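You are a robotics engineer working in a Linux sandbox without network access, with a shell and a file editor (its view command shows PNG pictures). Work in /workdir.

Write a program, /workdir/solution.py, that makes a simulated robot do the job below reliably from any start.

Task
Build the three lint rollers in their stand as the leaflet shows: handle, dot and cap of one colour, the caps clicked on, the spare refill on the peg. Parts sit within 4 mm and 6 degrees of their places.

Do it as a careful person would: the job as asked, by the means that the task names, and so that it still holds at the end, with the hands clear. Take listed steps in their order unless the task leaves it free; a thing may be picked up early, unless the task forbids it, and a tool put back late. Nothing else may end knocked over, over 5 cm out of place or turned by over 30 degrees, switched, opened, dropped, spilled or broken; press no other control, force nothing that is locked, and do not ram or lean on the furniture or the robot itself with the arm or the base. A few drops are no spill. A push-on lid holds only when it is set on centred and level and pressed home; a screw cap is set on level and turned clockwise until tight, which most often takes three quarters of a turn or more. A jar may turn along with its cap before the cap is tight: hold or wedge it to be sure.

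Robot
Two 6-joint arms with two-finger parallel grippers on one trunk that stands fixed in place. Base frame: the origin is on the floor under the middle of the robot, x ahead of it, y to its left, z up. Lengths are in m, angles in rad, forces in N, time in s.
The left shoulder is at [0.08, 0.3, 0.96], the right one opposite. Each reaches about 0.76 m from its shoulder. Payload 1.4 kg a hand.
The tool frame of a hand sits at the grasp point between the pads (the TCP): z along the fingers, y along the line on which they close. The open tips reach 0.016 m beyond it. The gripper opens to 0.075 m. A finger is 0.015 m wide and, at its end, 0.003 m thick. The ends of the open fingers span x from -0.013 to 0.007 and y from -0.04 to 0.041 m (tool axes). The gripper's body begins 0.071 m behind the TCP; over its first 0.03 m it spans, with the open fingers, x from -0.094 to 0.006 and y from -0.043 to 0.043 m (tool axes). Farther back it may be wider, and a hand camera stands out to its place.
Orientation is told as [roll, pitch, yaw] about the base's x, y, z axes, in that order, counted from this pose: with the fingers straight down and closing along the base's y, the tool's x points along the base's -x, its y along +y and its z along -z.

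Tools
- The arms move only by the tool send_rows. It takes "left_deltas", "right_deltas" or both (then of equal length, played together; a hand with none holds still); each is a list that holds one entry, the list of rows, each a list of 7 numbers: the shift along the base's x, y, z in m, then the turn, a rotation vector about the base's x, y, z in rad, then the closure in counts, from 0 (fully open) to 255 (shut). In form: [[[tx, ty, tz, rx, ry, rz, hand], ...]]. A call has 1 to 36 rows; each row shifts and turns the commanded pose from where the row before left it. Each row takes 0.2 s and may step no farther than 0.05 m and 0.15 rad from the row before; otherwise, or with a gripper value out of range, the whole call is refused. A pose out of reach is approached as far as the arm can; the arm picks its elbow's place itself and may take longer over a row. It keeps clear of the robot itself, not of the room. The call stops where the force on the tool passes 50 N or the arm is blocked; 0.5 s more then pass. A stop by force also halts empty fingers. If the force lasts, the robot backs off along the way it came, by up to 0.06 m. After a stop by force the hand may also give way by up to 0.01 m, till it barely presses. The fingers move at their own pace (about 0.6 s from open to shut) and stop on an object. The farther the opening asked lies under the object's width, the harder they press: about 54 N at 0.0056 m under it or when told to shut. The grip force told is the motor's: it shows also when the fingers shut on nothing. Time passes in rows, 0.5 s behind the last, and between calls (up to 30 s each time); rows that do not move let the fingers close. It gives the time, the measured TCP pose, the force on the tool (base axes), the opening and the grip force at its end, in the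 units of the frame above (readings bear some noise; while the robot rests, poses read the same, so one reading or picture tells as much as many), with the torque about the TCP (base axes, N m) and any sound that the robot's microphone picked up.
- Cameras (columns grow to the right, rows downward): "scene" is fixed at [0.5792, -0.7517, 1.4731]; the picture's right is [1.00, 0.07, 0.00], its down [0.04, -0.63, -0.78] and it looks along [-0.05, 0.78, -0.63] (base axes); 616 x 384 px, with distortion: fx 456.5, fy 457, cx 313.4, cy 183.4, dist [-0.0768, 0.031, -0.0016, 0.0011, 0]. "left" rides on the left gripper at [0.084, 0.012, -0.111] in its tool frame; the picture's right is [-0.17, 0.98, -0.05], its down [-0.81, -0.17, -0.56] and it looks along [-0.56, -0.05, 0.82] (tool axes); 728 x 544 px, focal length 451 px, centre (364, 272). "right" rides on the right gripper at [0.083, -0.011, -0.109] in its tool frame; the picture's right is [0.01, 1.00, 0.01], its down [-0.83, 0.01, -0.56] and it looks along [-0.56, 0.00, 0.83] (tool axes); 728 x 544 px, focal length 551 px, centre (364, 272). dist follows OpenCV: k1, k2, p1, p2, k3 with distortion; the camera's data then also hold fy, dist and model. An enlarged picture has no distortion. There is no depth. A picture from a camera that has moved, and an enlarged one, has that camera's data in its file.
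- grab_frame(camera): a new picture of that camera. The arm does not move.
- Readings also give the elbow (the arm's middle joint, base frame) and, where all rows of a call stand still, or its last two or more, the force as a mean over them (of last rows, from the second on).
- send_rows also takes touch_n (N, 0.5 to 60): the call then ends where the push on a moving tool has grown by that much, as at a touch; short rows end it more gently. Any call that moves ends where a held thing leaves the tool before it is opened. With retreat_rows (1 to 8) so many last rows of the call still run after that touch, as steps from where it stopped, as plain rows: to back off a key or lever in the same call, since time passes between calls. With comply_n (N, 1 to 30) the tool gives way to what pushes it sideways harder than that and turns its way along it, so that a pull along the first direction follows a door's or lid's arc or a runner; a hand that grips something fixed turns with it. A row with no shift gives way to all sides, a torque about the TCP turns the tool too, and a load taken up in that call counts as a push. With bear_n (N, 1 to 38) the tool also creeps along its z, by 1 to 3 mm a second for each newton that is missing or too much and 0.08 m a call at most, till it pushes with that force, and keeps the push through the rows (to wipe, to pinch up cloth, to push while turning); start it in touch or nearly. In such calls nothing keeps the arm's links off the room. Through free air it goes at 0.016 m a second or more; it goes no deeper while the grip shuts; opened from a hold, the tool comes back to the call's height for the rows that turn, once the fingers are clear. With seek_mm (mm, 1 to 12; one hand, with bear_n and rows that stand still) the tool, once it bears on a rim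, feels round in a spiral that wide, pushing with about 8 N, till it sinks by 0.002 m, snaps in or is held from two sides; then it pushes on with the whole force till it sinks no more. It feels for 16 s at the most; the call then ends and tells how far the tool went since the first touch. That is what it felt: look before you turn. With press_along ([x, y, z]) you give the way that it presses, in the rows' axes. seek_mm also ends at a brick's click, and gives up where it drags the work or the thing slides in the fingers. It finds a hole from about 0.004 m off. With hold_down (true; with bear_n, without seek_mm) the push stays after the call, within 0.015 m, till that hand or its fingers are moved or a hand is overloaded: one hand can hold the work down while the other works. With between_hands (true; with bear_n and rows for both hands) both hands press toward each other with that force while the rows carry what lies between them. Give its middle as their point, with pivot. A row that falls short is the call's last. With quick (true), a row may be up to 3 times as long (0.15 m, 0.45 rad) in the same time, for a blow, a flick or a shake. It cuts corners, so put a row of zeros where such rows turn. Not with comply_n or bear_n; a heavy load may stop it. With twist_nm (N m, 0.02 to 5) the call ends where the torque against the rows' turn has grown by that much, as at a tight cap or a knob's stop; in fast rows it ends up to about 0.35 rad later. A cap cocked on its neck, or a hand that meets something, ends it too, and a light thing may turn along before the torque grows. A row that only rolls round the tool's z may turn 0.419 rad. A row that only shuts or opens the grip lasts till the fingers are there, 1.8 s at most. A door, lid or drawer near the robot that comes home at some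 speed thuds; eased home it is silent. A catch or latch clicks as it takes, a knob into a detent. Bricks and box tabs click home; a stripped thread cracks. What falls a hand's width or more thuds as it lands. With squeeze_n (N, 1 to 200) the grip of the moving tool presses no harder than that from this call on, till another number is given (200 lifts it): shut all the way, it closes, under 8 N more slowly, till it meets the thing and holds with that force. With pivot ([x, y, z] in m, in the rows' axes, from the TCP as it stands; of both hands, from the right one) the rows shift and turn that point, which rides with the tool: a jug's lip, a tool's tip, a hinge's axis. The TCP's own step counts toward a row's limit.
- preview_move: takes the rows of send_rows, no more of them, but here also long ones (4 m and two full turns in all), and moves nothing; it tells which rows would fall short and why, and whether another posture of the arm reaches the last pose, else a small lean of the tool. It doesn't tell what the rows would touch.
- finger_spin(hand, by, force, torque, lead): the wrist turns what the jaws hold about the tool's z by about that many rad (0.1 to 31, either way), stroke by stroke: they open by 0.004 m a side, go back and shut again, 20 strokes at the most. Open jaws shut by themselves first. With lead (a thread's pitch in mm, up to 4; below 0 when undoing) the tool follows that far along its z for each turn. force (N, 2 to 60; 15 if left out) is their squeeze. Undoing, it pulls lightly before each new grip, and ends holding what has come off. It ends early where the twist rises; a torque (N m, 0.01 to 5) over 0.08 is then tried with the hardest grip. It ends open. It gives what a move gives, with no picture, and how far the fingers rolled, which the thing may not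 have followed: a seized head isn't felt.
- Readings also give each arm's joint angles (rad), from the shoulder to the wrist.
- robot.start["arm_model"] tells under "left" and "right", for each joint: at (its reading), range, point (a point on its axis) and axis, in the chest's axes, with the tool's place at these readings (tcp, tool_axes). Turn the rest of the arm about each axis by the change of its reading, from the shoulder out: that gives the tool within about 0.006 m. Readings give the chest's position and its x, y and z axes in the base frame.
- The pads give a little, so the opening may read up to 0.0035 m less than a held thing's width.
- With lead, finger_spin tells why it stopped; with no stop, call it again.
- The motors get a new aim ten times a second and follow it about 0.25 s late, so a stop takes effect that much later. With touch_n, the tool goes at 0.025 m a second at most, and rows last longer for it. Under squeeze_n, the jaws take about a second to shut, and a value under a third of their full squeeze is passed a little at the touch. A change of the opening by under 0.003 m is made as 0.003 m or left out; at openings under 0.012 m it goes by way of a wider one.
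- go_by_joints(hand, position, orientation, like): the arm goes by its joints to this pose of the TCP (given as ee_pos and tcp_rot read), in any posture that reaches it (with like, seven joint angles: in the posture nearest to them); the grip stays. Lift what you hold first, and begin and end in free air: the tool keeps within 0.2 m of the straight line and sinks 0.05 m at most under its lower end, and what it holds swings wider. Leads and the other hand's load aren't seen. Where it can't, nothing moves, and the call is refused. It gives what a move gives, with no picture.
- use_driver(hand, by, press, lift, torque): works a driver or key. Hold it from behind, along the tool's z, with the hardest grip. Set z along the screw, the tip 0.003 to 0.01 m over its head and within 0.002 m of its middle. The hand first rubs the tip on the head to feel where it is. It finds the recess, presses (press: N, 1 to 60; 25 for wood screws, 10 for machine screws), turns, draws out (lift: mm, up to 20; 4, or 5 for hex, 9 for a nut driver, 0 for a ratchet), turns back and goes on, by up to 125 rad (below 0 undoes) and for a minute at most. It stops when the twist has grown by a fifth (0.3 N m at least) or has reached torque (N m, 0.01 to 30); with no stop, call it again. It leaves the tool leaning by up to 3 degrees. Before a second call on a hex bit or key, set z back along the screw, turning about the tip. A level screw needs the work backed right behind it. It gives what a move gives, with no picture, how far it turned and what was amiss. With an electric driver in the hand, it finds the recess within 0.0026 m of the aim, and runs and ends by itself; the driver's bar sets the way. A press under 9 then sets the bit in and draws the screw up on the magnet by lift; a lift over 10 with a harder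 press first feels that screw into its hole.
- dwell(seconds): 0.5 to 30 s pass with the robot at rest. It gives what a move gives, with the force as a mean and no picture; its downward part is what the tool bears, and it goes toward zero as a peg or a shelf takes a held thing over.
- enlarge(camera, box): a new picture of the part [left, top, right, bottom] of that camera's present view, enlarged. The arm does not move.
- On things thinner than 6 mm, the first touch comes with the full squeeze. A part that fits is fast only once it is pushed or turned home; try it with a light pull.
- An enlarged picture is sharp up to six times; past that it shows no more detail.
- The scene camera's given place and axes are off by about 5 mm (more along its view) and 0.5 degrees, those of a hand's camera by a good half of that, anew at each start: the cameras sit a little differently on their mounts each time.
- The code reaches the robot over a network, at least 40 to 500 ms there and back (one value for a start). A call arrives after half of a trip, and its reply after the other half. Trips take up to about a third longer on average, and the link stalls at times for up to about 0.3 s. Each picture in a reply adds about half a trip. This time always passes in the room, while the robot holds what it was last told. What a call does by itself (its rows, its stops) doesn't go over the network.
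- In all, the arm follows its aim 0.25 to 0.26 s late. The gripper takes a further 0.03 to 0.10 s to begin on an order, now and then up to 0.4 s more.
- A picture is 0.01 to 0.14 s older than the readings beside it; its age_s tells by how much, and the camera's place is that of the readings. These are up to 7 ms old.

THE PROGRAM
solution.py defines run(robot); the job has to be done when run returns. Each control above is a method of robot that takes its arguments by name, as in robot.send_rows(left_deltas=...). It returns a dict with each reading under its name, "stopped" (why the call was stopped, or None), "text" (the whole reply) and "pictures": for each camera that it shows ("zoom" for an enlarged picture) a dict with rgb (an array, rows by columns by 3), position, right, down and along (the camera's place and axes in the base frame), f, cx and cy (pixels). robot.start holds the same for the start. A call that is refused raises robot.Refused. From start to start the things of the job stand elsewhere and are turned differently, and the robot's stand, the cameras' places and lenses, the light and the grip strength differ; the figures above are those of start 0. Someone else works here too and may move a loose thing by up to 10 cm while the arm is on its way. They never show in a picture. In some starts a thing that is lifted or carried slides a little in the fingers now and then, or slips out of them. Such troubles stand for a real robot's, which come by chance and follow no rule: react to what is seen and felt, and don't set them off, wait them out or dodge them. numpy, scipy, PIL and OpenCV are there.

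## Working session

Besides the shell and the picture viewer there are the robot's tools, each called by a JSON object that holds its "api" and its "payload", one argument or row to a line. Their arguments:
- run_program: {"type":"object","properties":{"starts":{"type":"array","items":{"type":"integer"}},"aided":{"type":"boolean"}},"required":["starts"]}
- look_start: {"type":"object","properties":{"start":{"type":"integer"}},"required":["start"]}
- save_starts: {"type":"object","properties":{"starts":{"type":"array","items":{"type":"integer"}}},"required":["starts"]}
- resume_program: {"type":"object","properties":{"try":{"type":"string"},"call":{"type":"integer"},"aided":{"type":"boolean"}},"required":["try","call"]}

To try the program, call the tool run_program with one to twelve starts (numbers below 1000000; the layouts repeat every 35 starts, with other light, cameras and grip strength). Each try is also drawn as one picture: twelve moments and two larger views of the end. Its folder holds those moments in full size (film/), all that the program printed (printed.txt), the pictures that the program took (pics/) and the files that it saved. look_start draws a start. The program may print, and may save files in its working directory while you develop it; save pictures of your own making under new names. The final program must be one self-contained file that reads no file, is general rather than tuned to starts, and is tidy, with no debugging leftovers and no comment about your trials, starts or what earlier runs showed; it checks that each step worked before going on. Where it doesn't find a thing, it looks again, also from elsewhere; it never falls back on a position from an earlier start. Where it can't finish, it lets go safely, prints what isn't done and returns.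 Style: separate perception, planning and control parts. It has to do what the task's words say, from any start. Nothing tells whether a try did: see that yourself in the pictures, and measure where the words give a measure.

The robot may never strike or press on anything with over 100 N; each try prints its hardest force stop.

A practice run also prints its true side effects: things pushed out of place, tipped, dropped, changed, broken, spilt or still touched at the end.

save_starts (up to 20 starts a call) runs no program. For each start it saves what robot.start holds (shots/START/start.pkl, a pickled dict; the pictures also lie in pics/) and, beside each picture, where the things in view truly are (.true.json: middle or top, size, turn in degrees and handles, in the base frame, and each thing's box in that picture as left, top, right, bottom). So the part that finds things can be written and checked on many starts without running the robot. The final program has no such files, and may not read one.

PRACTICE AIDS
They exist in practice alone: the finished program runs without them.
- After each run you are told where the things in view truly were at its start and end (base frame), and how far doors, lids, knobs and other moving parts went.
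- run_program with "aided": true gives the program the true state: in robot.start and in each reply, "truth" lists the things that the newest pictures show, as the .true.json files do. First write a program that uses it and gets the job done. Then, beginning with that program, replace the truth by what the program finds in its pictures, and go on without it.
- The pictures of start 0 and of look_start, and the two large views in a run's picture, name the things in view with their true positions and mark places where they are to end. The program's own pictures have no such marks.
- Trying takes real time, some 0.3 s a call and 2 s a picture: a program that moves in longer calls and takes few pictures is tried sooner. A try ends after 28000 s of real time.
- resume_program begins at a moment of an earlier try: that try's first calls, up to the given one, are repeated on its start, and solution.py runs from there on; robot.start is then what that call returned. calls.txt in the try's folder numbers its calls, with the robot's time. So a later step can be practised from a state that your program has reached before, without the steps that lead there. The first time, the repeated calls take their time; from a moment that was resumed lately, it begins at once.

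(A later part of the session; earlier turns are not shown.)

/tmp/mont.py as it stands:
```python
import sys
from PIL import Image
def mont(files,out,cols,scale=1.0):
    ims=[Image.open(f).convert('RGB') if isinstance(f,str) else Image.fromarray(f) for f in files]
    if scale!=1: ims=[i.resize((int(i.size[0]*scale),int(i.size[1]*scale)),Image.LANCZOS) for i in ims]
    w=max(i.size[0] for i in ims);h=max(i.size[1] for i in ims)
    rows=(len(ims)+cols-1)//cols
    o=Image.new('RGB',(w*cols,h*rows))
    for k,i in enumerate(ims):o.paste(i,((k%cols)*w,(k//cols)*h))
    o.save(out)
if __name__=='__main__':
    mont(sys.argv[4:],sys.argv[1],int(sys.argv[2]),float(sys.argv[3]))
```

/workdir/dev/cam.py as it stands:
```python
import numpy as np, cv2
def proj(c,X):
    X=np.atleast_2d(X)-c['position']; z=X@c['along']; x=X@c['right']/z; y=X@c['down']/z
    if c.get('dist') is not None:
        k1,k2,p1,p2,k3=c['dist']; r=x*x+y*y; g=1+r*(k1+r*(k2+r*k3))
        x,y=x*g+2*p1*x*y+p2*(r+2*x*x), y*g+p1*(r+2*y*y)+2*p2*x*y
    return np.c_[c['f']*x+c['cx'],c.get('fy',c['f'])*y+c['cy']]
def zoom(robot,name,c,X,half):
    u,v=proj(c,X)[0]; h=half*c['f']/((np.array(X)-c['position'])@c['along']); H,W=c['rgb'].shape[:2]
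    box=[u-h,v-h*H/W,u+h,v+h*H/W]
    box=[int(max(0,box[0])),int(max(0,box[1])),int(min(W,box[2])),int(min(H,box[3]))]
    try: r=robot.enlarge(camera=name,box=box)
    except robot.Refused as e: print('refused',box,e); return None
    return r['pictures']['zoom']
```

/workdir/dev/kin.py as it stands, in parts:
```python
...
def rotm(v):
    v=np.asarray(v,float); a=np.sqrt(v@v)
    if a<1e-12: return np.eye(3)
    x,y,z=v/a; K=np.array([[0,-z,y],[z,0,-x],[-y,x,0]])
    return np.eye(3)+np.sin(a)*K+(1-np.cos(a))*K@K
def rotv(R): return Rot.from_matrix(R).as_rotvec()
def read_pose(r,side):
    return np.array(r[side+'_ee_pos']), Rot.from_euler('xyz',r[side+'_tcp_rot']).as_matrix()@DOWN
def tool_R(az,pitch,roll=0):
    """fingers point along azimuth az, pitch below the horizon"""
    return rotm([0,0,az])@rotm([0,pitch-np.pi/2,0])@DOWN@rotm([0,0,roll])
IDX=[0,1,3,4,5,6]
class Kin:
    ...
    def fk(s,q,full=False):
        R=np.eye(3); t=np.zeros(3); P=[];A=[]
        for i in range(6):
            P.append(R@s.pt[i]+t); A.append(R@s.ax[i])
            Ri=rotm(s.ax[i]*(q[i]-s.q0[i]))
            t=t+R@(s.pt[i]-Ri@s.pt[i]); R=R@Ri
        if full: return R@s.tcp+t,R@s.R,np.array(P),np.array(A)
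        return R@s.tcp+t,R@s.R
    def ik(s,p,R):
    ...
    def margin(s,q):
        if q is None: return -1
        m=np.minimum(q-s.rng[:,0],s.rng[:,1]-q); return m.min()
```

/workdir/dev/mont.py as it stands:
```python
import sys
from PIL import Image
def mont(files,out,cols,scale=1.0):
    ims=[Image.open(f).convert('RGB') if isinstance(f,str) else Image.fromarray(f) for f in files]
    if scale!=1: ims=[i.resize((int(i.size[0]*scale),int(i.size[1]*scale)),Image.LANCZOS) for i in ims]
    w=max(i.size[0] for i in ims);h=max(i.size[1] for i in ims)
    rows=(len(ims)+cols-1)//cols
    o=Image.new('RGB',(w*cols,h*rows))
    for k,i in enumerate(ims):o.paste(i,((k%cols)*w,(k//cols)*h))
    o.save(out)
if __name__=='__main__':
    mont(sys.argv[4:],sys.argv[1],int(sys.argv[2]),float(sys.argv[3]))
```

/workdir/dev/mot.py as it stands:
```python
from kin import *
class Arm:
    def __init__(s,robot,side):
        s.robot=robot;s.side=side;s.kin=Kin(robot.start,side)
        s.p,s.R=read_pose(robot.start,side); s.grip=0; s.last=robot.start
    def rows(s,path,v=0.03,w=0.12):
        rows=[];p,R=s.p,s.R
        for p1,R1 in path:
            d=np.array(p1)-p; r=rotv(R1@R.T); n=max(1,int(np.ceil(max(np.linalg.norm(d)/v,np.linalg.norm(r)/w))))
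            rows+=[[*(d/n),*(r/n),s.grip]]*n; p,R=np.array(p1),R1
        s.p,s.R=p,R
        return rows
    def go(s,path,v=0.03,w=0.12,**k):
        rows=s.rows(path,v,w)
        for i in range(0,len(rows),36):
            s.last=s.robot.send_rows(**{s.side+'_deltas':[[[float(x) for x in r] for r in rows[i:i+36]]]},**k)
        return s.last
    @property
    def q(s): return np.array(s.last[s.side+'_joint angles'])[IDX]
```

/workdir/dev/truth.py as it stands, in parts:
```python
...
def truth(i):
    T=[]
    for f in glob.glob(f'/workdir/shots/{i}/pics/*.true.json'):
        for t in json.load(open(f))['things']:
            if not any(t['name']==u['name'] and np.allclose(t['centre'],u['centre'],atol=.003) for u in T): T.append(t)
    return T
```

```bash
cd /workdir
python3 - <<'EOF'
import sys,pickle; sys.path.insert(0,'/workdir/dev')
from kin import *
np.set_printoptions(suppress=True,linewidth=200,precision=1)
for run in('004_start0','004_start3','004_start5'):
    st,log=pickle.load(open(f'/workdir/runs/{run}/log.pkl','rb'))
    for side in('left','right'):
        k=Kin(st,side); Ls=[L for L in log if L['side']==side]
        qc=np.array([k.ik(*L['cmd']) for L in Ls]); q=np.array([k.ik(*read_pose(L['r'],side)) for L in Ls]); qr=np.array([np.array(L['r'][side+'_joint angles'])[IDX] for L in Ls])
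        d=np.diff(qc,axis=0); e=(qc-q)[1:]*1000
        print(run,side,' '.join('j%d +%5.1f(%.1f) -%5.1f(%.1f)|'%(j+1,e[d[:,j]>.03,j].mean(),e[d[:,j]>.03,j].std(),e[d[:,j]<-.03,j].mean(),e[d[:,j]<-.03,j].std()) for j in range(6)),(q-qr).mean(0)*1000,(q-qr).std(0)*1000)
print(set(str(L['r']['chest position'])+str(L['r']['chest axes']) for L in log))
EOF
```

```text
004_start0 left j1 +  6.6(3.0) - -1.1(3.1)| j2 + 19.3(6.4) - -3.5(8.4)| j3 +  7.7(12.5) --14.9(8.0)| j4 +  2.3(3.8) - -9.2(10.2)| j5 +  9.1(3.1) - -6.9(2.8)| j6 + 13.9(2.4) - -5.0(3.5)| [-0.   0.1 -0.5  0.7 -0.  -0. ] [0.9 1.  1.4 1.3 1.2 0.8]
004_start0 right j1 +  6.2(2.2) - -2.1(6.1)| j2 +  3.7(7.7) - -9.1(8.8)| j3 +  6.2(8.7) - -2.5(16.5)| j4 +  8.8(11.9) - -3.5(7.3)| j5 +  5.8(3.4) - -6.4(5.2)| j6 +  5.3(2.6) - -9.6(7.0)| [-0.1 -0.2 -0.1  0.  -0.  -0.1] [0.9 1.3 1.9 1.4 1.2 0.9]
004_start3 left j1 +  3.1(2.1) - -2.7(3.3)| j2 + 17.7(10.7) - -3.4(8.0)| j3 + 11.8(11.7) --12.2(15.6)| j4 +  2.5(8.6) --15.5(9.9)| j5 +  8.4(3.0) - -7.6(2.6)| j6 + 10.2(3.9) - -7.3(3.8)| [-0.7  0.1 -0.4  0.7 -0.1 -0.4] [0.7 0.8 1.  0.9 1.  0.9]
004_start3 right j1 +  7.7(4.6) - -6.8(5.0)| j2 + 11.5(10.5) --10.0(10.2)| j3 +  5.3(12.4) --11.8(11.4)| j4 + 11.8(6.9) -  2.3(10.2)| j5 +  9.0(6.1) - -6.3(3.9)| j6 +  8.5(5.6) - -8.1(4.6)| [ 0.8  0.2 -0.7  0.4  0.1  0.5] [0.6 1.1 1.3 1.2 1.  1. ]
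004_start5 left j1 +  5.2(1.1) - -2.3(1.9)| j2 + 18.9(5.7) - -3.0(6.4)| j3 +  9.2(9.0) --14.3(10.1)| j4 +  2.5(7.5) --14.6(8.3)| j5 +  6.8(2.9) - -5.7(1.9)| j6 +  8.3(2.4) - -5.3(2.6)| [ 0.2 -0.4  0.9 -0.8 -0.   0. ] [0.7 1.2 1.6 1.5 1.2 0.8]
004_start5 right j1 +  6.8(3.6) - -5.8(2.5)| j2 +  3.5(5.0) --11.6(11.0)| j3 + 10.5(8.0) -  0.3(10.0)| j4 +  4.0(5.5) - -4.9(5.8)| j5 + 10.2(4.3) - -9.5(3.9)| j6 +  6.1(3.4) - -7.7(2.6)| [-0.2 -0.8  1.4 -1.1  0.  -0.3] [0.7 1.  1.6 1.4 1.  0.9]
{'[0.0001, 0.0001, 0.9601][[1.0, 0.0, 0.0], [0.0, 1.0, 0.0], [0.0, 0.0, 1.0]]'}
```

```bash
cd /workdir && cat > solution.py <<'EOF'
import sys; sys.path.insert(0,'/workdir/dev')
from mot import *
import pickle
np.set_printoptions(suppress=True,linewidth=200,precision=2)
def run(robot):
    f=open('out.txt','w')
    rng=np.random.default_rng(1); a=Arm(robot,'left'); k=a.kin
    p0,R0=np.array([.55,.1,1.0]),tool_R(-.5,.6)
    a.go([(p0,R0)])
    band=np.array([6,13,14,8,9,9])*1e-3
    for name,amps in dict(none=[],A=[(-1)**i*1.5*(1-i/12) for i in range(12)],B=[(-1)**(i//2)*1.5*(1-(i//2)/12) for i in range(24)],C=[(-1)**i*1.5*(1-i/24) for i in range(24)],D=[(-1)**i*2.5*(1-i/16) for i in range(16)],E=[(-1)**i*(2.2-1.7*i/30) for i in range(30)]).items():
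        E=[];Q=[]
        for i in range(10):
            p=p0+rng.uniform(-.004,.004,3); q=k.ik(p,R0)
            r=a.go([(p,R0)]+[k.fk(q+band*x) for x in amps]+[(p,R0)])
            pr,Rr=read_pose(r,'left'); E.append(np.r_[pr-p,rotv(Rr@R0.T)]*1000); Q.append((k.ik(pr,Rr)-q)*1000)
        print(name,np.mean(E,0),np.std(E,0),np.std(Q,0),file=f,flush=True)
EOF
```

```text
(no output)
```

{"api": "run_program", "payload": {
  "starts": [0,3],
  "aided": true
}}

```text
start 0: the program ran to its end; ended at 404 s after 71 calls; force stops 0; side effects: none; picture: runs/007_start0/film.png
truly, at the start (base frame, m): orange roller handle middle [0.511, 0.278, 0.769], turned -88.0 degrees; roller drum middle [0.471, -0.151, 0.792], turned 138.0 degrees; lint refill middle [0.496, -0.252, 0.792], turned -40.0 degrees; teal roller handle middle [0.514, 0.205, 0.769], turned -88.0 degrees; roller drum middle [0.543, -0.178, 0.792], turned -132.0 degrees; lint refill middle [0.529, -0.302, 0.792], turned 165.0 degrees; blue roller handle middle [0.508, 0.352, 0.769], turned -88.0 degrees; roller drum middle [0.721, -0.189, 0.786], turned 168.0 degrees; lint refill middle [0.569, -0.255, 0.792], turned -124.0 degrees; lint refill middle [0.691, -0.284, 0.792], turned 43.0 degrees; orange end cap middle [0.42, -0.085, 0.751], turned -150.0 degrees; teal end cap middle [0.444, 0.022, 0.751], turned 123.0 degrees; blue end cap middle [0.484, 0.134, 0.751], turned 90.0 degrees; label middle [0.533, 0.51, 0.813], turned -88.0 degrees; folded blue t-shirt middle [0.571, -0.476, 0.767]; folded blue t-shirt middle [0.564, -0.471, 0.747]
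truly, at the end (base frame, m): orange roller handle middle [0.511, 0.278, 0.769], turned -88.0 degrees; roller drum middle [0.471, -0.151, 0.792], turned 138.0 degrees; lint refill middle [0.496, -0.252, 0.792], turned -40.0 degrees; teal roller handle middle [0.514, 0.205, 0.769], turned -88.0 degrees; roller drum middle [0.543, -0.178, 0.792], turned -132.0 degrees; lint refill middle [0.529, -0.302, 0.792], turned 165.0 degrees; blue roller handle middle [0.508, 0.352, 0.769], turned -88.0 degrees; roller drum middle [0.721, -0.189, 0.786], turned 168.0 degrees; lint refill middle [0.569, -0.255, 0.792], turned -124.0 degrees; lint refill middle [0.691, -0.284, 0.792], turned 43.0 degrees; orange end cap middle [0.42, -0.085, 0.751], turned -150.0 degrees; teal end cap middle [0.444, 0.022, 0.751], turned 123.0 degrees; blue end cap middle [0.484, 0.134, 0.751], turned 90.0 degrees; roller stand middle [0.572, 0.026, 0.771], turned -88.0 degrees; roller parts board middle [0.542, 0.025, 0.753], turned -88.0 degrees; folded blue t-shirt middle [0.571, -0.476, 0.767]

start 3: the program ran to its end; ended at 387 s after 71 calls; force stops 0; side effects: none; picture: runs/007_start3/film.png
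truly, at the start (base frame, m): orange roller handle middle [0.565, 0.314, 0.768], turned -90.0 degrees; roller drum middle [0.659, -0.215, 0.791], turned -54.0 degrees; lint refill middle [0.437, -0.261, 0.791], turned -38.0 degrees; teal roller handle middle [0.565, 0.242, 0.768], turned -90.0 degrees; roller drum middle [0.544, -0.245, 0.791], turned -76.0 degrees; lint refill middle [0.615, -0.246, 0.791], turned 53.0 degrees; blue roller handle middle [0.566, 0.387, 0.768], turned -90.0 degrees; roller drum middle [0.574, -0.187, 0.791], turned 155.0 degrees; lint refill middle [0.47, -0.186, 0.791], turned -120.0 degrees; lint refill middle [0.728, -0.225, 0.791], turned 98.0 degrees; orange end cap middle [0.697, -0.023, 0.751], turned 100.0 degrees; teal end cap middle [0.494, 0.19, 0.751], turned 7.0 degrees; blue end cap middle [0.501, 0.061, 0.751], turned 180.0 degrees; roller parts board middle [0.583, 0.063, 0.753], turned -90.0 degrees; roller stand middle [0.612, 0.063, 0.77], turned -90.0 degrees; folded blue t-shirt middle [0.623, -0.433, 0.766]
truly, at the end (base frame, m): orange roller handle middle [0.565, 0.314, 0.768], turned -90.0 degrees; roller drum middle [0.659, -0.215, 0.791], turned -54.0 degrees; lint refill middle [0.437, -0.261, 0.791], turned -38.0 degrees; teal roller handle middle [0.565, 0.242, 0.768], turned -90.0 degrees; roller drum middle [0.544, -0.245, 0.791], turned -76.0 degrees; lint refill middle [0.615, -0.246, 0.791], turned 53.0 degrees; blue roller handle middle [0.566, 0.387, 0.768], turned -90.0 degrees; lint refill middle [0.47, -0.186, 0.791], turned -120.0 degrees; lint refill middle [0.728, -0.225, 0.791], turned 98.0 degrees; orange end cap middle [0.697, -0.023, 0.751], turned 100.0 degrees; teal end cap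 middle [0.494, 0.19, 0.751], turned 7.0 degrees; blue end cap middle [0.501, 0.061, 0.751], turned 180.0 degrees; roller stand middle [0.612, 0.063, 0.77], turned -90.0 degrees; roller parts board middle [0.583, 0.063, 0.753], turned -90.0 degrees; folded blue t-shirt middle [0.623, -0.433, 0.766]; folded blue t-shirt middle [0.616, -0.429, 0.747]
```

```bash
cd /workdir; cat runs/007*/out.txt runs/006*/out.txt 2>/dev/null
```

```text
none [-0.05  2.72 -4.18  0.42  8.07  2.98] [1.61 1.64 4.53 2.77 7.4  4.12] [ 3.82 10.54  7.46  6.09  3.71  2.6 ]
A [-1.36  0.89 -3.36  3.68  4.59 -0.72] [0.4  0.8  1.47 1.55 2.49 2.45] [1.58 1.48 4.88 4.03 1.98 1.82]
B [-1.16 -0.04 -4.25  4.03  4.39 -4.44] [0.65 0.72 2.   1.36 3.39 1.26] [1.64 2.9  3.03 2.8  1.14 0.81]
C [-1.33  0.28 -3.95  4.94  2.86 -5.71] [0.26 0.84 1.08 0.99 2.42 3.17] [1.49 1.86 2.53 1.36 2.64 2.11]
D [-1.06  0.09 -3.61  5.7   1.17 -8.97] [0.78 0.85 1.42 1.3  3.59 2.31] [1.65 3.3  3.16 2.56 1.9  1.97]
E [-0.08 -0.02 -3.95  7.88 -0.98 -8.88] [1.51 0.82 1.82 3.05 4.31 2.03] [1.81 3.23 7.17 5.55 2.6  1.94]
none [ 0.53  1.38 -2.76 -0.27  7.18  6.93] [1.34 1.05 4.65 2.85 7.63 2.95] [2.54 9.46 7.97 8.35 3.71 2.59]
A [-0.31  0.22 -3.11  1.31  4.52 -2.58] [0.93 0.55 1.49 1.5  3.67 2.6 ] [1.6  3.11 4.43 3.64 2.55 1.97]
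B [ 0.1   0.27 -3.35  2.2   4.6  -4.71] [0.68 0.54 1.53 1.23 3.3  1.83] [1.61 2.33 3.05 1.47 2.64 1.33]
C [-0.42  0.05 -4.63  3.06  4.02 -8.03] [0.79 0.66 1.57 1.9  3.23 3.27] [1.31 2.94 4.22 2.75 2.92 1.95]
D [ 0.61 -0.03 -5.    4.99  3.86 -9.87] [0.92 0.52 1.96 1.74 3.65 1.89] [1.44 3.61 4.31 2.54 2.17 1.94]
E [ 0.91  1.02 -5.03  5.66 -0.87 -9.46] [1.12 0.63 2.07 1.54 3.02 2.03] [1.61 3.82 6.55 4.05 2.57 1.75]
```

```bash
cd /workdir
cat > dev/exp.py <<'EOF'
import sys; sys.path.insert(0,'/workdir/dev')
from mot import *
from cam import *
from PIL import Image
np.set_printoptions(suppress=True,linewidth=200,precision=4)
CAL={'left':([-0.06,-0.34,0.05,-0.43,-0.45,0.09],[0,.05,.06,.33,.45,0],[.22,.7,-.87],[.1,-.54,0]),
     'right':([-0.2,-0.14,0.78,-2.8,0.03,-2.92],[0,.04,-.04,.35,.81,0],[-9.06,3.23,.98],[.06,-.66,0])}
BAND=np.array([6,13,14,8,9,9])*1e-3
class CArm(Arm):
    bias=np.zeros(6)
    def true(s,q):
        off,sag,bt,br=map(np.array,CAL[s.side]); tp,tR,P,A=s.kin.fk(q,True)
        masses=[(1.5,(P[1]+P[2])/2,1),(1.0,(P[2]+P[3])/2,2),(.47,P[4],3),(.4,P[5],4),(.7,tp+tR@[-.044,0,-.09],5)]
        tau=np.array([sum(A[j]@np.cross(c-P[j],[0,0,-9.81*m]) for m,c,l in masses if l>=j) for j in range(6)])
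        p,R=s.kin.fk(q+np.radians(off+sag*tau)); B=rotm(np.radians(br))
        return P[0]+B@(p-P[0])+bt/1000,B@R
    def solve(s,p,R):
        a,B=np.array(p,float),R
        for i in range(5):
            q=s.kin.ik(a,B); assert s.kin.margin(q)>0,(p,q)
            tp,tR=s.true(q); a=a+p-tp; B=R@tR.T@B
        return q
    @property
    def qq(s): return s.kin.ik(*read_pose(s.last,s.side))
    def now(s): return s.true(s.qq)
    def to(s,*poses,**k): return s.go([s.kin.fk(s.solve(np.array(p),R)+s.bias) for p,R in poses],**k)
    def settle(s,p,R,n=2):
        q=s.solve(np.array(p),R)
        for i in range(n):
            s.go([s.kin.fk(q+s.bias+BAND*(-1)**i*1.5*(1-i/12)) for i in range(13)])
            s.bias=s.bias+(q-s.qq)*(1 if i==0 else .5)
        return (s.now()[0]-p)*1000
    def hand(s,w,**k):
        s.grip=255*(1-w/.075); s.go([(s.p,s.R)]*2,**k); return s.last[s.side+'_gripper_width'],s.last[s.side+'_grasp_force']
    def say(s):
        r=s.last; return s.now()[0],r[s.side+'_ft_force'],r[s.side+'_gripper_width'],r['stopped'],{k:v for k,v in r.items() if not k.startswith(('left','right','chest','t','pic','stopped'))}
class Lab:
    def __init__(s,robot):
        import pickle
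        s.robot=robot; s.f=open('out.txt','w'); s.sc=pickle.load(open('/workdir/shots/0/start.pkl','rb'))['pictures']['scene']; s.n=0
    def log(s,*a): print(*a,file=s.f,flush=True)
    def see(s,X,name,half=.16):
        u,v=proj(s.sc,X)[0]; h=half*s.sc['f']/((np.array(X)-s.sc['position'])@s.sc['along'])
        r=s.robot.enlarge(camera='scene',box=[int(u-h),int(max(0,v-h*.62)),int(u+h),int(min(384,v+h*.62))]); Image.fromarray(r['pictures']['zoom']['rgb']).save(f'z{s.n:02d}.png'); s.n+=1
        T=[t for t in r['truth'] if name in t['name']]
        if T:
            t=min(T,key=lambda t:np.linalg.norm(np.array(t['centre'])-X)); s.log('   see',s.n-1,t['name'],t['centre'],'tilt',t['tilt'],t['foot_top_z']); return np.array(t['centre'])
EOF
cat > solution.py <<'EOF'
import sys; sys.path.insert(0,'/workdir/dev')
from exp import *
def run(robot):
    lab=Lab(robot); log=lab.log; L=CArm(robot,'left'); R=CArm(robot,'right'); s=1.019
    yaw=np.radians(2.3); ax=rotm([0,0,yaw])[:,0]; c=np.array([.514,.205,.769])
    sock=np.array([.572,.026,.743])+rotm([0,0,yaw])@np.array([.0048,.03367,.040])*s
    g=c+ax*.014; G=tool_R(yaw,np.pi/2)
    L.grip=130; L.to((g+[-.05,0,.12],G),(g+[0,0,.03],G)); log(L.settle(g+[0,0,.025],G)); log(L.settle(g+[0,0,.002],G,1))
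    log('grip',L.hand(0)); lab.see(c,'teal roller')
    L.to((g+[0,0,.05],G),v=.01); log(L.say()); lab.see(c+[0,0,.05],'teal roller')
    az=-.45; H=tool_R(az,0); top=sock+[0,0,.116]
    L.to((g+[0,0,.15],tool_R(0,.8)),(top+[0,0,.06],H)); log(L.settle(top+[0,0,.008],H)); log(L.say()); m=lab.see(top,'teal roller'); log('want',sock)
    for dz in(0,-.008,-.016,-.024,-.03):
        L.to((top+[0,0,dz],H),v=.003); log(dz,L.say()); lab.see(top-[.03,0,.05],'teal roller')
    log('open',L.hand(.04),L.say()); lab.see(top,'teal roller')
    L.to((top+[0,0,.0],H),(top+[-.02,.01,.11],tool_R(az,.3)),([.4,.25,1.05],tool_R(az,.8)))
    m=lab.see(top,'teal roller'); tip=m+[0,0,.102]
    for name,c,w,h,pitch in(('drum',[.471,-.151,.792],.06,.035,.6),('refill',[.496,-.252,.792],.068,.035,.6)):
        c=np.array(c); az=np.arctan2(c[1]+.3,c[0]-.06)+(.0 if name=='drum' else -.3); G=tool_R(az,pitch); g=c+[0,0,h]
        R.grip=255*(1-w/.075); R.to((g+[0,0,.2],G),(g+[0,0,.05],G)); log(R.settle(g+[0,0,.04],G)); R.to((g,G),v=.01); log(R.settle(g,G,1))
        log('grip',R.hand(0,squeeze_n=20 if name=='refill' else 200)); lab.see(c,name)
        R.to((g+[0,0,.13],G),v=.02); log(R.say()); lab.see(c+[0,0,.13],name)
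        H=tool_R(.6,pitch); top=tip+[0,0,.049+h]
        R.to((g+[0,0,.23],G),(top+[0,0,.02],H)); log(R.settle(top+[0,0,.008],H)); log(R.say()); m=lab.see(top-[0,0,.05],name); log('want',tip)
        top[:2]+=(R.now()[0]-m)[:2]; log(R.settle(top+[0,0,.006],H))
        for dz in(0,-.008,-.016,-.03,-.06,-.09,-.104):
            R.to((top+[0,0,dz],H),v=.003); log(dz,R.say()); lab.see(top+[0,0,-.05+dz],name) if dz in(-.016,-.104) else 0
        log('open',R.hand(w),R.say()); R.to((top,H),([.4,-.2,1.05],tool_R(.3,.8))); lab.see(top-[0,0,.15],name)
    c=np.array([.444,.022,.751]); pitch=.9; G=tool_R(-.6,pitch); g=c+[0,0,.0045]-G[:,2]*.012; name='teal end'
    L.grip=100; L.to((g+[0,0,.2],G),(g+[0,0,.05],G)); log(L.settle(g+[0,0,.025],G)); L.to((g+[0,0,.006],G),v=.005); log(L.settle(g+[0,0,.001],G,1)); log(L.say())
    log('grip',L.hand(0)); lab.see(c,name,.08); Image.fromarray(robot.grab_frame(camera='left')['pictures']['left']['rgb']).save('c0.png')
    L.to((g+[0,0,.05],G),v=.01); L.to((g+[0,0,.24],G)); log(L.say()); m=lab.see(c+[0,0,.24],name,.08); Image.fromarray(robot.grab_frame(camera='left')['pictures']['left']['rgb']).save('c1.png')
    p,Rn=L.now(); rel=Rn.T@(m-p); H=tool_R(-.45,pitch); top=tip+[0,0,.008]-H@rel
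    L.to((top+[0,0,.02],H)); log(L.settle(top+[0,0,.006],H)); lab.see(tip,name,.08)
    for dz in(0,-.005,-.01,-.015,-.02,-.03,-.04,-.05):
        L.to((top+[0,0,dz],H),v=.003); log(dz,L.say()); lab.see(tip,name,.08)
    L.to((top+[0,0,-.01],H),v=.005)
    log('open',L.hand(.05),L.say()); L.to((top+[-.03,0,.03],H)); lab.see(tip,name,.08)
EOF
```

```text
(no output)
```

{"api": "run_program", "payload": {
  "starts": [0],
  "aided": true
}}

```text
start 0: the program crashed; ended at 72 s after 35 calls; force stops 0; side effects: drum is still touched; picture: runs/008_start0/film.png
truly, at the start (base frame, m): orange roller handle middle [0.511, 0.278, 0.769], turned -88.0 degrees; roller drum middle [0.471, -0.151, 0.792], turned 138.0 degrees; lint refill middle [0.496, -0.252, 0.792], turned -40.0 degrees; teal roller handle middle [0.514, 0.205, 0.769], turned -88.0 degrees; roller drum middle [0.543, -0.178, 0.792], turned -132.0 degrees; lint refill middle [0.529, -0.302, 0.792], turned 165.0 degrees; blue roller handle middle [0.508, 0.352, 0.769], turned -88.0 degrees; roller drum middle [0.721, -0.189, 0.786], turned 168.0 degrees; lint refill middle [0.569, -0.255, 0.792], turned -124.0 degrees; lint refill middle [0.691, -0.284, 0.792], turned 43.0 degrees; orange end cap middle [0.42, -0.085, 0.751], turned -150.0 degrees; teal end cap middle [0.444, 0.022, 0.751], turned 123.0 degrees; blue end cap middle [0.484, 0.134, 0.751], turned 90.0 degrees; label middle [0.533, 0.51, 0.813], turned -88.0 degrees; folded blue t-shirt middle [0.571, -0.476, 0.767]; folded blue t-shirt middle [0.564, -0.471, 0.747]
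truly, at the end (base frame, m): orange roller handle middle [0.512, 0.278, 0.769], turned -88.0 degrees; roller drum middle [0.467, -0.153, 0.912], turned 138.0 degrees; lint refill middle [0.496, -0.252, 0.792], turned -40.0 degrees; teal roller handle middle [0.575, 0.06, 0.857], turned -124.0 degrees; roller drum middle [0.543, -0.178, 0.792], turned -132.0 degrees; lint refill middle [0.529, -0.302, 0.792], turned 165.0 degrees; blue roller handle middle [0.509, 0.352, 0.769], turned -88.0 degrees; roller drum middle [0.721, -0.189, 0.786], turned 168.0 degrees; lint refill middle [0.569, -0.255, 0.792], turned -124.0 degrees; lint refill middle [0.692, -0.284, 0.792], turned 43.0 degrees; orange end cap middle [0.421, -0.085, 0.751], turned -150.0 degrees; teal end cap middle [0.444, 0.022, 0.751], turned 123.0 degrees; blue end cap middle [0.485, 0.134, 0.751], turned 90.0 degrees; roller stand middle [0.572, 0.026, 0.771], turned -88.0 degrees; roller parts board middle [0.542, 0.025, 0.753], turned -88.0 degrees; label middle [0.533, 0.51, 0.813], turned -88.0 degrees
truly, parts that move: dispatch carton front flap turns from -90 (shut) to 60 (open) degrees: 6 at the start, 6 to 6 on the way, 6 at the end
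Traceback (most recent call last):
  File "solution.py", line 24, in run
    R.to((g+[0,0,.23],G),(top+[0,0,.02],H)); log(R.settle(top+[0,0,.008],H)); log(R.say()); m=lab.see(top-[0,0,.05],name); log('want',tip)
    ~~~~^^^^^^^^^^^^^^^^^^^^^^^^^^^^^^^^^^^
  File "/workdir/dev/exp.py", line 26, in to
    def to(s,*poses,**k): return s.go([s.kin.fk(s.solve(np.array(p),R)+s.bias) for p,R in poses],**k)
                                                ~~~~~~~^^^^^^^^^^^^^^^
  File "/workdir/dev/exp.py", line 20, in solve
    q=s.kin.ik(a,B); assert s.kin.margin(q)>0,(p,q)
                            ^^^^^^^^^^^^^^^^^
AssertionError: (array([0.575, 0.06 , 1.063]), None)
```

```bash
cd /workdir && d=$(ls -d runs/* | tail -1); sed 's/array//g' $d/out.txt; python3 dev/mont.py /tmp/a.png 5 0.6 $d/z*.png
```

```text
[ 3.8836 -1.4261  5.8984]
[ 0.7375 -1.0276  2.2327]
grip (0.0068, 54.2)
   see 0 teal roller handle [0.514, 0.204, 0.769] tilt 90 [0.745, 0.792]
(([0.5268, 0.2059, 0.8128]), [-3.9, 0.8, -1.6], 0.0068, None, {})
   see 1 teal roller handle [0.513, 0.205, 0.809] tilt 91 [0.785, 0.834]
[-0.9064 -0.3    -4.7205]
(([0.5746, 0.0602, 0.903 ]), [-0.6, 0.4, -1.7], 0.0068, None, {})
   see 2 teal roller handle [0.578, 0.059, 0.889] tilt 1 [0.786, 0.991]
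want [0.5755 0.0605 0.7838]
0 (([0.5746, 0.0593, 0.9038]), [-3.4, 2.2, 2.8], 0.0068, None, {})
   see 3 teal roller handle [0.579, 0.058, 0.891] tilt 0 [0.789, 0.993]
-0.008 (([0.5755, 0.0607, 0.8993]), [-3.9, 1.0, 3.8], 0.0068, None, {})
   see 4 teal roller handle [0.578, 0.058, 0.886] tilt 0 [0.784, 0.988]
-0.016 (([0.5752, 0.0597, 0.899 ]), [-6.5, 3.1, 6.0], 0.0068, None, {})
   see 5 teal roller handle [0.579, 0.058, 0.886] tilt 0 [0.784, 0.988]
-0.024 (([0.5763, 0.0602, 0.8985]), [-6.4, 3.5, 5.7], 0.0068, None, {})
   see 6 teal roller handle [0.58, 0.058, 0.886] tilt 1 [0.784, 0.989]
-0.03 (([0.5767, 0.0597, 0.8983]), [-5.4, 2.9, 6.2], 0.0068, None, {})
   see 7 teal roller handle [0.58, 0.058, 0.886] tilt 1 [0.784, 0.989]
open (0.0398, 0.1) (([0.5761, 0.0605, 0.8809]), [-2.0, 0.4, 1.2], 0.0398, None, {})
   see 8 teal roller handle [0.575, 0.06, 0.857] tilt 0 [0.755, 0.959]
   see 9 teal roller handle [0.575, 0.06, 0.857] tilt 0 [0.755, 0.959]
[-1.608   0.1489 -0.5718]
[ 0.4341 -0.2382 -0.081 ]
grip (0.0344, 54.3)
   see 10 roller drum [0.471, -0.151, 0.793] tilt 0 [0.744, 0.842]
(([ 0.4682, -0.1529,  0.9474]), [-0.1, -0.1, -2.6], 0.0344, None, {})
   see 11 roller drum [0.467, -0.153, 0.912] tilt 1 [0.863, 0.962]
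```

```bash
cd /workdir && cat >> dev/exp.py <<'EOF'
KP=np.array([80,80,80,10,10,10.])
def push(a,p,R,F,at=None,n=8,amp=1.0):
    q=a.solve(np.array(p),R); tp,tR,P,A=a.kin.fk(q,True); at=tp if at is None else tp+at
    dq=np.cross(A,at-P)@np.array(F)/KP
    return a.go([a.kin.fk(q+a.bias+dq*min(1,(i+1)/3)+BAND*amp*(-1)**i*(i<n-1)) for i in range(n)])
EOF
python3 - <<'EOF'
s=open('solution.py').read()
a=s.index("    for dz in(0,-.008,-.016,-.024,-.03)"); b=s.index("    log('open',L.hand(.04)")
s=s[:a]+"""    top[:2]+=(L.now()[0]-m)[:2]
    def trial(A,top,H,name,offs,look):
        for off in offs:
            t=top+[0,off,0]; log('off',off,A.settle(t+[0,0,.005],H)); push(A,t,H,[0,0,-3]); p=A.now()[0]; log('  ->',(p-top)*1000,np.degrees(rotv(A.now()[1]@H.T)),A.say()[1:]); lab.see(top+look,name,.08)
            if p[2]<top[2]-.005: break
    trial(L,top,H,'teal roller',[.003,.002,.0015,.001,.0005,0],[0,0,-.1])
    L.to((top+[0,0,-.028],H),v=.003); log(L.say())
"""+s[b:]
s=s.replace(".06,.035,.6),",".06,.032,.42),").replace(".068,.035,.6)",".068,.032,.42)").replace("g+[0,0,.23],G),(top+[0,0,.02],H)","g+[0,0,.23],G),(top+[0,0,.015],H)")
s=s.replace("log(R.settle(top+[0,0,.006],H))\n        for dz in(0,-.008,-.016,-.03,","trial(R,top,H,name,[.004,.003,.002,.0015,.001,.0005,0],[0,0,-.06])\n        for dz in(-.016,-.03,")
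s=s.replace("H=tool_R(-.45,pitch)","H=tool_R(-.45,pitch)").replace("pitch=.9","pitch=.8")
a=s.index("    for dz in(0,-.005,-.01,-.015"); b=s.index("    log('open',L.hand(.05)")
s=s[:a]+"""    for F in(2,4,8,12,16,20,26):
        push(L,top-[0,0,.003],H,[0,0,-F],H@rel,amp=1 if F<5 else 0); log(F,(L.now()[0]-top)*1000,np.degrees(rotv(L.now()[1]@H.T)),L.say()[1:]); lab.see(tip,name,.08)
    push(L,top-[0,0,.005],H,[0,0,0],amp=0)
"""+s[b:]
open('solution.py','w').write(s)
EOF
```

```text
(no output)
```

{"api": "run_program", "payload": {
  "starts": [0],
  "aided": true
}}

```text
start 0: the program ran to its end; ended at 327 s after 129 calls; force stops 0; side effects: none; picture: runs/009_start0/film.png
truly, at the start (base frame, m): orange roller handle middle [0.511, 0.278, 0.769], turned -88.0 degrees; roller drum middle [0.471, -0.151, 0.792], turned 138.0 degrees; lint refill middle [0.496, -0.252, 0.792], turned -40.0 degrees; teal roller handle middle [0.514, 0.205, 0.769], turned -88.0 degrees; roller drum middle [0.543, -0.178, 0.792], turned -132.0 degrees; lint refill middle [0.529, -0.302, 0.792], turned 165.0 degrees; blue roller handle middle [0.508, 0.352, 0.769], turned -88.0 degrees; roller drum middle [0.721, -0.189, 0.786], turned 168.0 degrees; lint refill middle [0.569, -0.255, 0.792], turned -124.0 degrees; lint refill middle [0.691, -0.284, 0.792], turned 43.0 degrees; orange end cap middle [0.42, -0.085, 0.751], turned -150.0 degrees; teal end cap middle [0.444, 0.022, 0.751], turned 123.0 degrees; blue end cap middle [0.484, 0.134, 0.751], turned 90.0 degrees; label middle [0.533, 0.51, 0.813], turned -88.0 degrees; folded blue t-shirt middle [0.571, -0.476, 0.767]; folded blue t-shirt middle [0.564, -0.471, 0.747]
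truly, at the end (base frame, m): orange roller handle middle [0.512, 0.279, 0.769], turned -88.0 degrees; roller drum middle [0.575, 0.061, 0.902], turned 149.0 degrees; lint refill middle [0.575, 0.06, 0.902], turned 3.0 degrees; teal roller handle middle [0.575, 0.06, 0.857], turned -116.0 degrees; roller drum middle [0.543, -0.178, 0.792], turned -132.0 degrees; lint refill middle [0.529, -0.302, 0.792], turned 165.0 degrees; blue roller handle middle [0.509, 0.352, 0.769], turned -88.0 degrees; roller drum middle [0.721, -0.189, 0.786], turned 168.0 degrees; lint refill middle [0.568, -0.255, 0.792], turned -124.0 degrees; lint refill middle [0.691, -0.284, 0.792], turned 43.0 degrees; orange end cap middle [0.42, -0.084, 0.751], turned -150.0 degrees; teal end cap middle [0.575, 0.06, 0.96], turned 131.0 degrees; blue end cap middle [0.484, 0.134, 0.751], turned 90.0 degrees; roller stand middle [0.571, 0.026, 0.771], turned -88.0 degrees; roller parts board middle [0.542, 0.025, 0.753], turned -88.0 degrees; folded blue t-shirt middle [0.571, -0.476, 0.767]
truly, parts that move: dispatch carton front flap turns from -90 (shut) to 60 (open) degrees: 6 at the start, 6 to 6 on the way, 6 at the end
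```

```bash
cd /workdir && d=$(ls -d runs/* | tail -1); sed 's/array//g' $d/out.txt | tail -n +9; python3 dev/mont.py /tmp/a.png 6 0.5 $d/z*.png
```

```text
   see 2 teal roller handle [0.58, 0.059, 0.891] tilt 1 [0.788, 0.993]
want [0.5755 0.0605 0.7838]
off 0.003 [-0.9804 -0.0845 -3.0997]
  -> [-0.4701  3.0297 -1.8943] [ 0.0354  0.7981 -0.0987] ([-0.2, -0.4, 1.5], 0.0068, None, {})
   see 3 teal roller handle [0.575, 0.061, 0.884] tilt 1 [0.782, 0.987]
off 0.002 [ 1.4975 -1.014   4.5473]
  -> [-1.7768  2.1306 -0.1035] [0.4262 0.7128 0.0155] ([-0.8, 0.2, 3.2], 0.0068, None, {})
   see 4 teal roller handle [0.575, 0.063, 0.886] tilt 1 [0.784, 0.989]
off 0.0015 [ 0.2053 -0.1928  0.3631]
  -> [-0.6663  2.0363 -2.1061] [0.1774 0.8345 0.0161] ([-1.1, 0.6, 2.6], 0.0068, None, {})
   see 5 teal roller handle [0.575, 0.061, 0.884] tilt 1 [0.782, 0.987]
off 0.001 [1.4921 0.0875 4.2475]
  -> [-0.4673  1.4428 -3.1128] [ 0.2346  0.9008 -0.2128] ([-3.6, 0.5, 3.9], 0.0068, None, {})
   see 6 teal roller handle [0.575, 0.061, 0.884] tilt 1 [0.781, 0.986]
off 0.0005 [-1.785  -0.4649 -4.5256]
  -> [-1.5753  1.2441 -1.8173] [0.2394 1.1291 0.0746] ([-2.9, 1.4, 3.7], 0.0068, None, {})
   see 7 teal roller handle [0.575, 0.062, 0.885] tilt 1 [0.782, 0.987]
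off 0 [-0.5872  0.3032  1.3663]
  -> [-1.6554  0.4453 -3.1084] [ 0.3075  0.7847 -0.0987] ([1.3, -1.4, 0.9], 0.0068, None, {})
   see 8 teal roller handle [0.575, 0.06, 0.883] tilt 0 [0.781, 0.986]
(([0.5694, 0.0637, 0.8773]), [-1.6, 0.2, -0.1], 0.0068, None, {})
open (0.0398, 0.0) (([0.5695, 0.0628, 0.8782]), [-2.9, 1.5, 2.3], 0.0398, None, {})
   see 9 teal roller handle [0.575, 0.06, 0.857] tilt 0 [0.755, 0.959]
   see 10 teal roller handle [0.575, 0.06, 0.857] tilt 0 [0.755, 0.959]
[1.1298 0.7387 1.4298]
[-1.0036  1.3741 -0.4366]
grip (0.0344, 54.0)
   see 11 roller drum [0.471, -0.151, 0.792] tilt 0 [0.743, 0.842]
(([ 0.4688, -0.1516,  0.9455]), [0.0, 0.2, -5.3], 0.0344, None, {})
   see 12 roller drum [0.467, -0.153, 0.912] tilt 2 [0.863, 0.962]
[-0.067  -1.9371 -3.3411]
(([0.5749, 0.0581, 1.0447]), [0.7, 0.0, 0.0], 0.0344, None, {})
   see 13 roller drum [0.574, 0.058, 1.011] tilt 1 [0.962, 1.06]
want [0.575 0.06  0.959]
off 0.004 [-1.0635 -0.4405  0.2022]
  -> [ -3.8822   0.7251 -18.0136] [-1.7488  2.4576 -0.2206] ([-5.6, -3.9, -0.5], 0.0344, None, {})
   see 14 roller drum [0.571, 0.059, 0.99] tilt 3 [0.94, 1.04]
-0.016 (([0.5761, 0.0613, 1.0155]), [-0.7, 0.2, -0.5], 0.0344, None, {})
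   see 15 roller drum [0.574, 0.062, 0.982] tilt 2 [0.932, 1.032]
-0.03 (([0.5767, 0.0615, 1.0055]), [6.6, 5.2, 1.4], 0.0344, None, {})
-0.06 (([0.5761, 0.0618, 0.9869]), [0.6, 0.4, 1.2], 0.0344, None, {})
-0.09 (([0.5778, 0.0615, 0.9695]), [1.2, 1.7, 6.2], 0.0344, None, {})
-0.104 (([0.5777, 0.0614, 0.9472]), [0.2, 0.4, 1.1], 0.0342, None, {})
   see 16 roller drum [0.576, 0.061, 0.915] tilt 1 [0.865, 0.964]
open (0.0601, 0.0) (([0.5774, 0.0618, 0.947 ]), [0.0, -0.1, 1.5], 0.0601, None, {})
   see 17 roller drum [0.575, 0.06, 0.902] tilt 0 [0.853, 0.951]
[ 1.7881 -1.2336  1.7593]
[ 0.2838 -0.4155  1.4523]
grip (0.0445, 16.3)
   see 18 lint refill [0.496, -0.252, 0.792] tilt 0 [0.743, 0.841]
(([ 0.4927, -0.2514,  0.9435]), [0.4, -1.0, -2.0], 0.0445, None, {})
   see 19 lint refill [0.491, -0.253, 0.909] tilt 2 [0.859, 0.96]
[-0.0466 -0.4059 -2.0612]
(([0.575 , 0.0596, 1.0459]), [-1.2, -0.4, -2.2], 0.0445, None, {})
   see 20 lint refill [0.573, 0.059, 1.011] tilt 1 [0.961, 1.06]
want [0.575 0.06  0.959]
off 0.004 [-0.5043 -0.2957 -1.4043]
  -> [ -3.6176   2.1067 -23.1891] [-1.9258  2.8846 -0.0032] ([2.0, 1.4, 1.3], 0.0445, None, {})
   see 21 lint refill [0.572, 0.06, 0.982] tilt 4 [0.931, 1.033]
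-0.016 (([0.5766, 0.0616, 1.0126]), [5.2, 4.9, -0.1], 0.0445, None, {})
   see 22 lint refill [0.574, 0.062, 0.977] tilt 2 [0.927, 1.027]
-0.03 (([0.5756, 0.0631, 1.0031]), [3.3, 1.5, -0.6], 0.0445, None, {})
-0.06 (([0.5761, 0.0625, 0.9852]), [1.4, 1.7, 1.2], 0.0445, None, {})
-0.09 (([0.5756, 0.0609, 0.9589]), [-0.1, -0.3, 1.3], 0.0445, None, {})
-0.104 (([0.5756, 0.0612, 0.945 ]), [-6.1, -3.6, -0.5], 0.0445, None, {})
   see 23 lint refill [0.574, 0.061, 0.911] tilt 1 [0.861, 0.96]
open (0.0686, 0.0) (([0.5758, 0.0611, 0.9454]), [0.6, 0.4, 1.5], 0.0686, None, {})
   see 24 lint refill [0.575, 0.061, 0.902] tilt 0 [0.853, 0.951]
[-1.6621  1.7646 -2.0113]
[1.0047 0.3242 1.2649]
(([0.4381, 0.027 , 0.7664]), [0.8, -0.9, -0.5], 0.0457, None, {})
grip (0.0238, 53.8)
   see 25 teal end cap [0.444, 0.022, 0.751] tilt 0 [0.743, 0.759]
(([0.4371, 0.0258, 0.9938]), [0.2, 0.1, -3.4], 0.0238, None, {})
   see 26 teal end cap [0.444, 0.022, 0.978] tilt 1 [0.97, 0.987]
[ 0.7169  2.9386 -2.6897]
   see 27 teal end cap [0.574, 0.062, 0.971] tilt 1 [0.963, 0.979]
2 [-2.3821  1.0047 -6.681 ] [0.3056 1.0945 0.2744] ([-1.0, 0.9, 0.0], 0.0238, None, {})
   see 28 teal end cap [0.572, 0.062, 0.962] tilt 1 [0.953, 0.97]
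4 [-1.4943  0.1198 -7.8026] [0.1738 0.717  0.2538] ([-0.3, 1.6, 2.2], 0.0238, None, {})
   see 29 teal end cap [0.574, 0.06, 0.961] tilt 1 [0.953, 0.969]
8 [-1.8881  1.3207 -9.0864] [0.3689 0.938  0.3347] ([0.2, 0.2, 5.5], 0.0238, None, {})
   see 30 teal end cap [0.573, 0.06, 0.961] tilt 0 [0.953, 0.969]
12 [ -3.6763   1.1287 -11.1714] [0.6655 1.3636 0.3017] ([0.2, -0.6, 9.6], 0.0238, None, {})
   see 31 teal end cap [0.573, 0.06, 0.961] tilt 0 [0.953, 0.969]
16 [ -5.9642   2.6289 -12.7294] [0.8821 2.0144 0.2275] ([2.1, -1.0, 13.5], 0.0238, None, {})
   see 32 teal end cap [0.571, 0.061, 0.96] tilt 0 [0.952, 0.968]
20 [ -7.2559   3.7481 -17.0037] [1.101  2.476  0.2306] ([1.0, -1.4, 15.8], 0.0238, None, {'heard': 'snap'})
   see 33 teal end cap [0.571, 0.061, 0.96] tilt 0 [0.952, 0.968]
26 [ -8.7399   2.478  -22.3019] [1.4294 2.9514 0.0822] ([-0.1, -0.4, 22.3], 0.0238, None, {})
   see 34 teal end cap [0.571, 0.062, 0.96] tilt 1 [0.951, 0.968]
open (0.0499, 0.2) (([0.5622, 0.0659, 0.9768]), [-2.1, 0.3, -1.4], 0.0499, None, {})
   see 35 teal end cap [0.575, 0.06, 0.96] tilt 0 [0.952, 0.968]
```

```bash
cd /workdir
python3 - <<'EOF'
import sys,pickle; sys.path.insert(0,'/workdir/dev')
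from cam import *; from kin import *; from truth import *; from mont import mont
def stand(i):
    T=truth(i); H=sorted([t for t in T if 'handle' in t['name']],key=lambda t:t['centre'][1]); s=H[0]['size'][2]/.2
    k=[j for j,t in enumerate(H) if t['tilt']==90][0]; yaw=np.radians(H[k]['yaw']+90)
    return np.array(H[k]['centre'])-rotm([0,0,yaw])@np.array([-.049,.178+.072*k,.025])*s,yaw,s
ims=[]
for i in(3,4,6,9,11,17,19,10):
    c=pickle.load(open(f'/workdir/shots/{i}/start.pkl','rb'))['pictures']['scene']; o,yaw,s=stand(i); R=rotm([0,0,yaw])
    ys,xs=np.meshgrid(.7-np.arange(700)*.002,.55-np.arange(450)*.002)
    X=o+xs.reshape(-1,1)*R[:,0]+ys.reshape(-1,1)*R[:,1]-[0,0,.005]
    uv=proj(c,X).reshape(450,700,2).astype(np.float32)-.5
    im=cv2.remap(c['rgb'],uv[...,0],uv[...,1],cv2.INTER_CUBIC)
    for a in range(0,700,50):
        for b in range(25,450,50): cv2.circle(im,(a,b),3 if (a,b)==(350,275) else 1,(255,0,0),-1)
    ims.append(im)
mont(ims[:6],'/tmp/a.png',3,.85)
print([(i,np.round(stand(i)[0],3).tolist(),round(np.degrees(stand(i)[1]))) for i in range(20)])
EOF
```

```text
[(0, [0.57, 0.025, 0.744], 2), (1, [0.565, -0.172, 0.742], -7), (2, [0.482, -0.071, 0.738], -1), (3, [0.614, 0.063, 0.743], 0), (4, [0.56, -0.112, 0.739], -6), (5, [0.53, -0.108, 0.75], -6), (6, [0.532, -0.005, 0.746], -4), (7, [0.586, -0.078, 0.743], 1), (8, [0.474, -0.002, 0.748], 1), (9, [0.549, -0.053, 0.75], -5), (10, [0.602, -0.105, 0.753], -4), (11, [0.469, 0.004, 0.748], 7), (12, [0.574, -0.097, 0.752], -1), (13, [0.543, -0.041, 0.747], -4), (14, [0.474, -0.03, 0.736], 0), (15, [0.561, -0.008, 0.739], 6), (16, [0.584, -0.106, 0.741], -5), (17, [0.555, -0.073, 0.747], -4), (18, [0.485, -0.023, 0.74], 3), (19, [0.566, -0.124, 0.738], -4)]
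```

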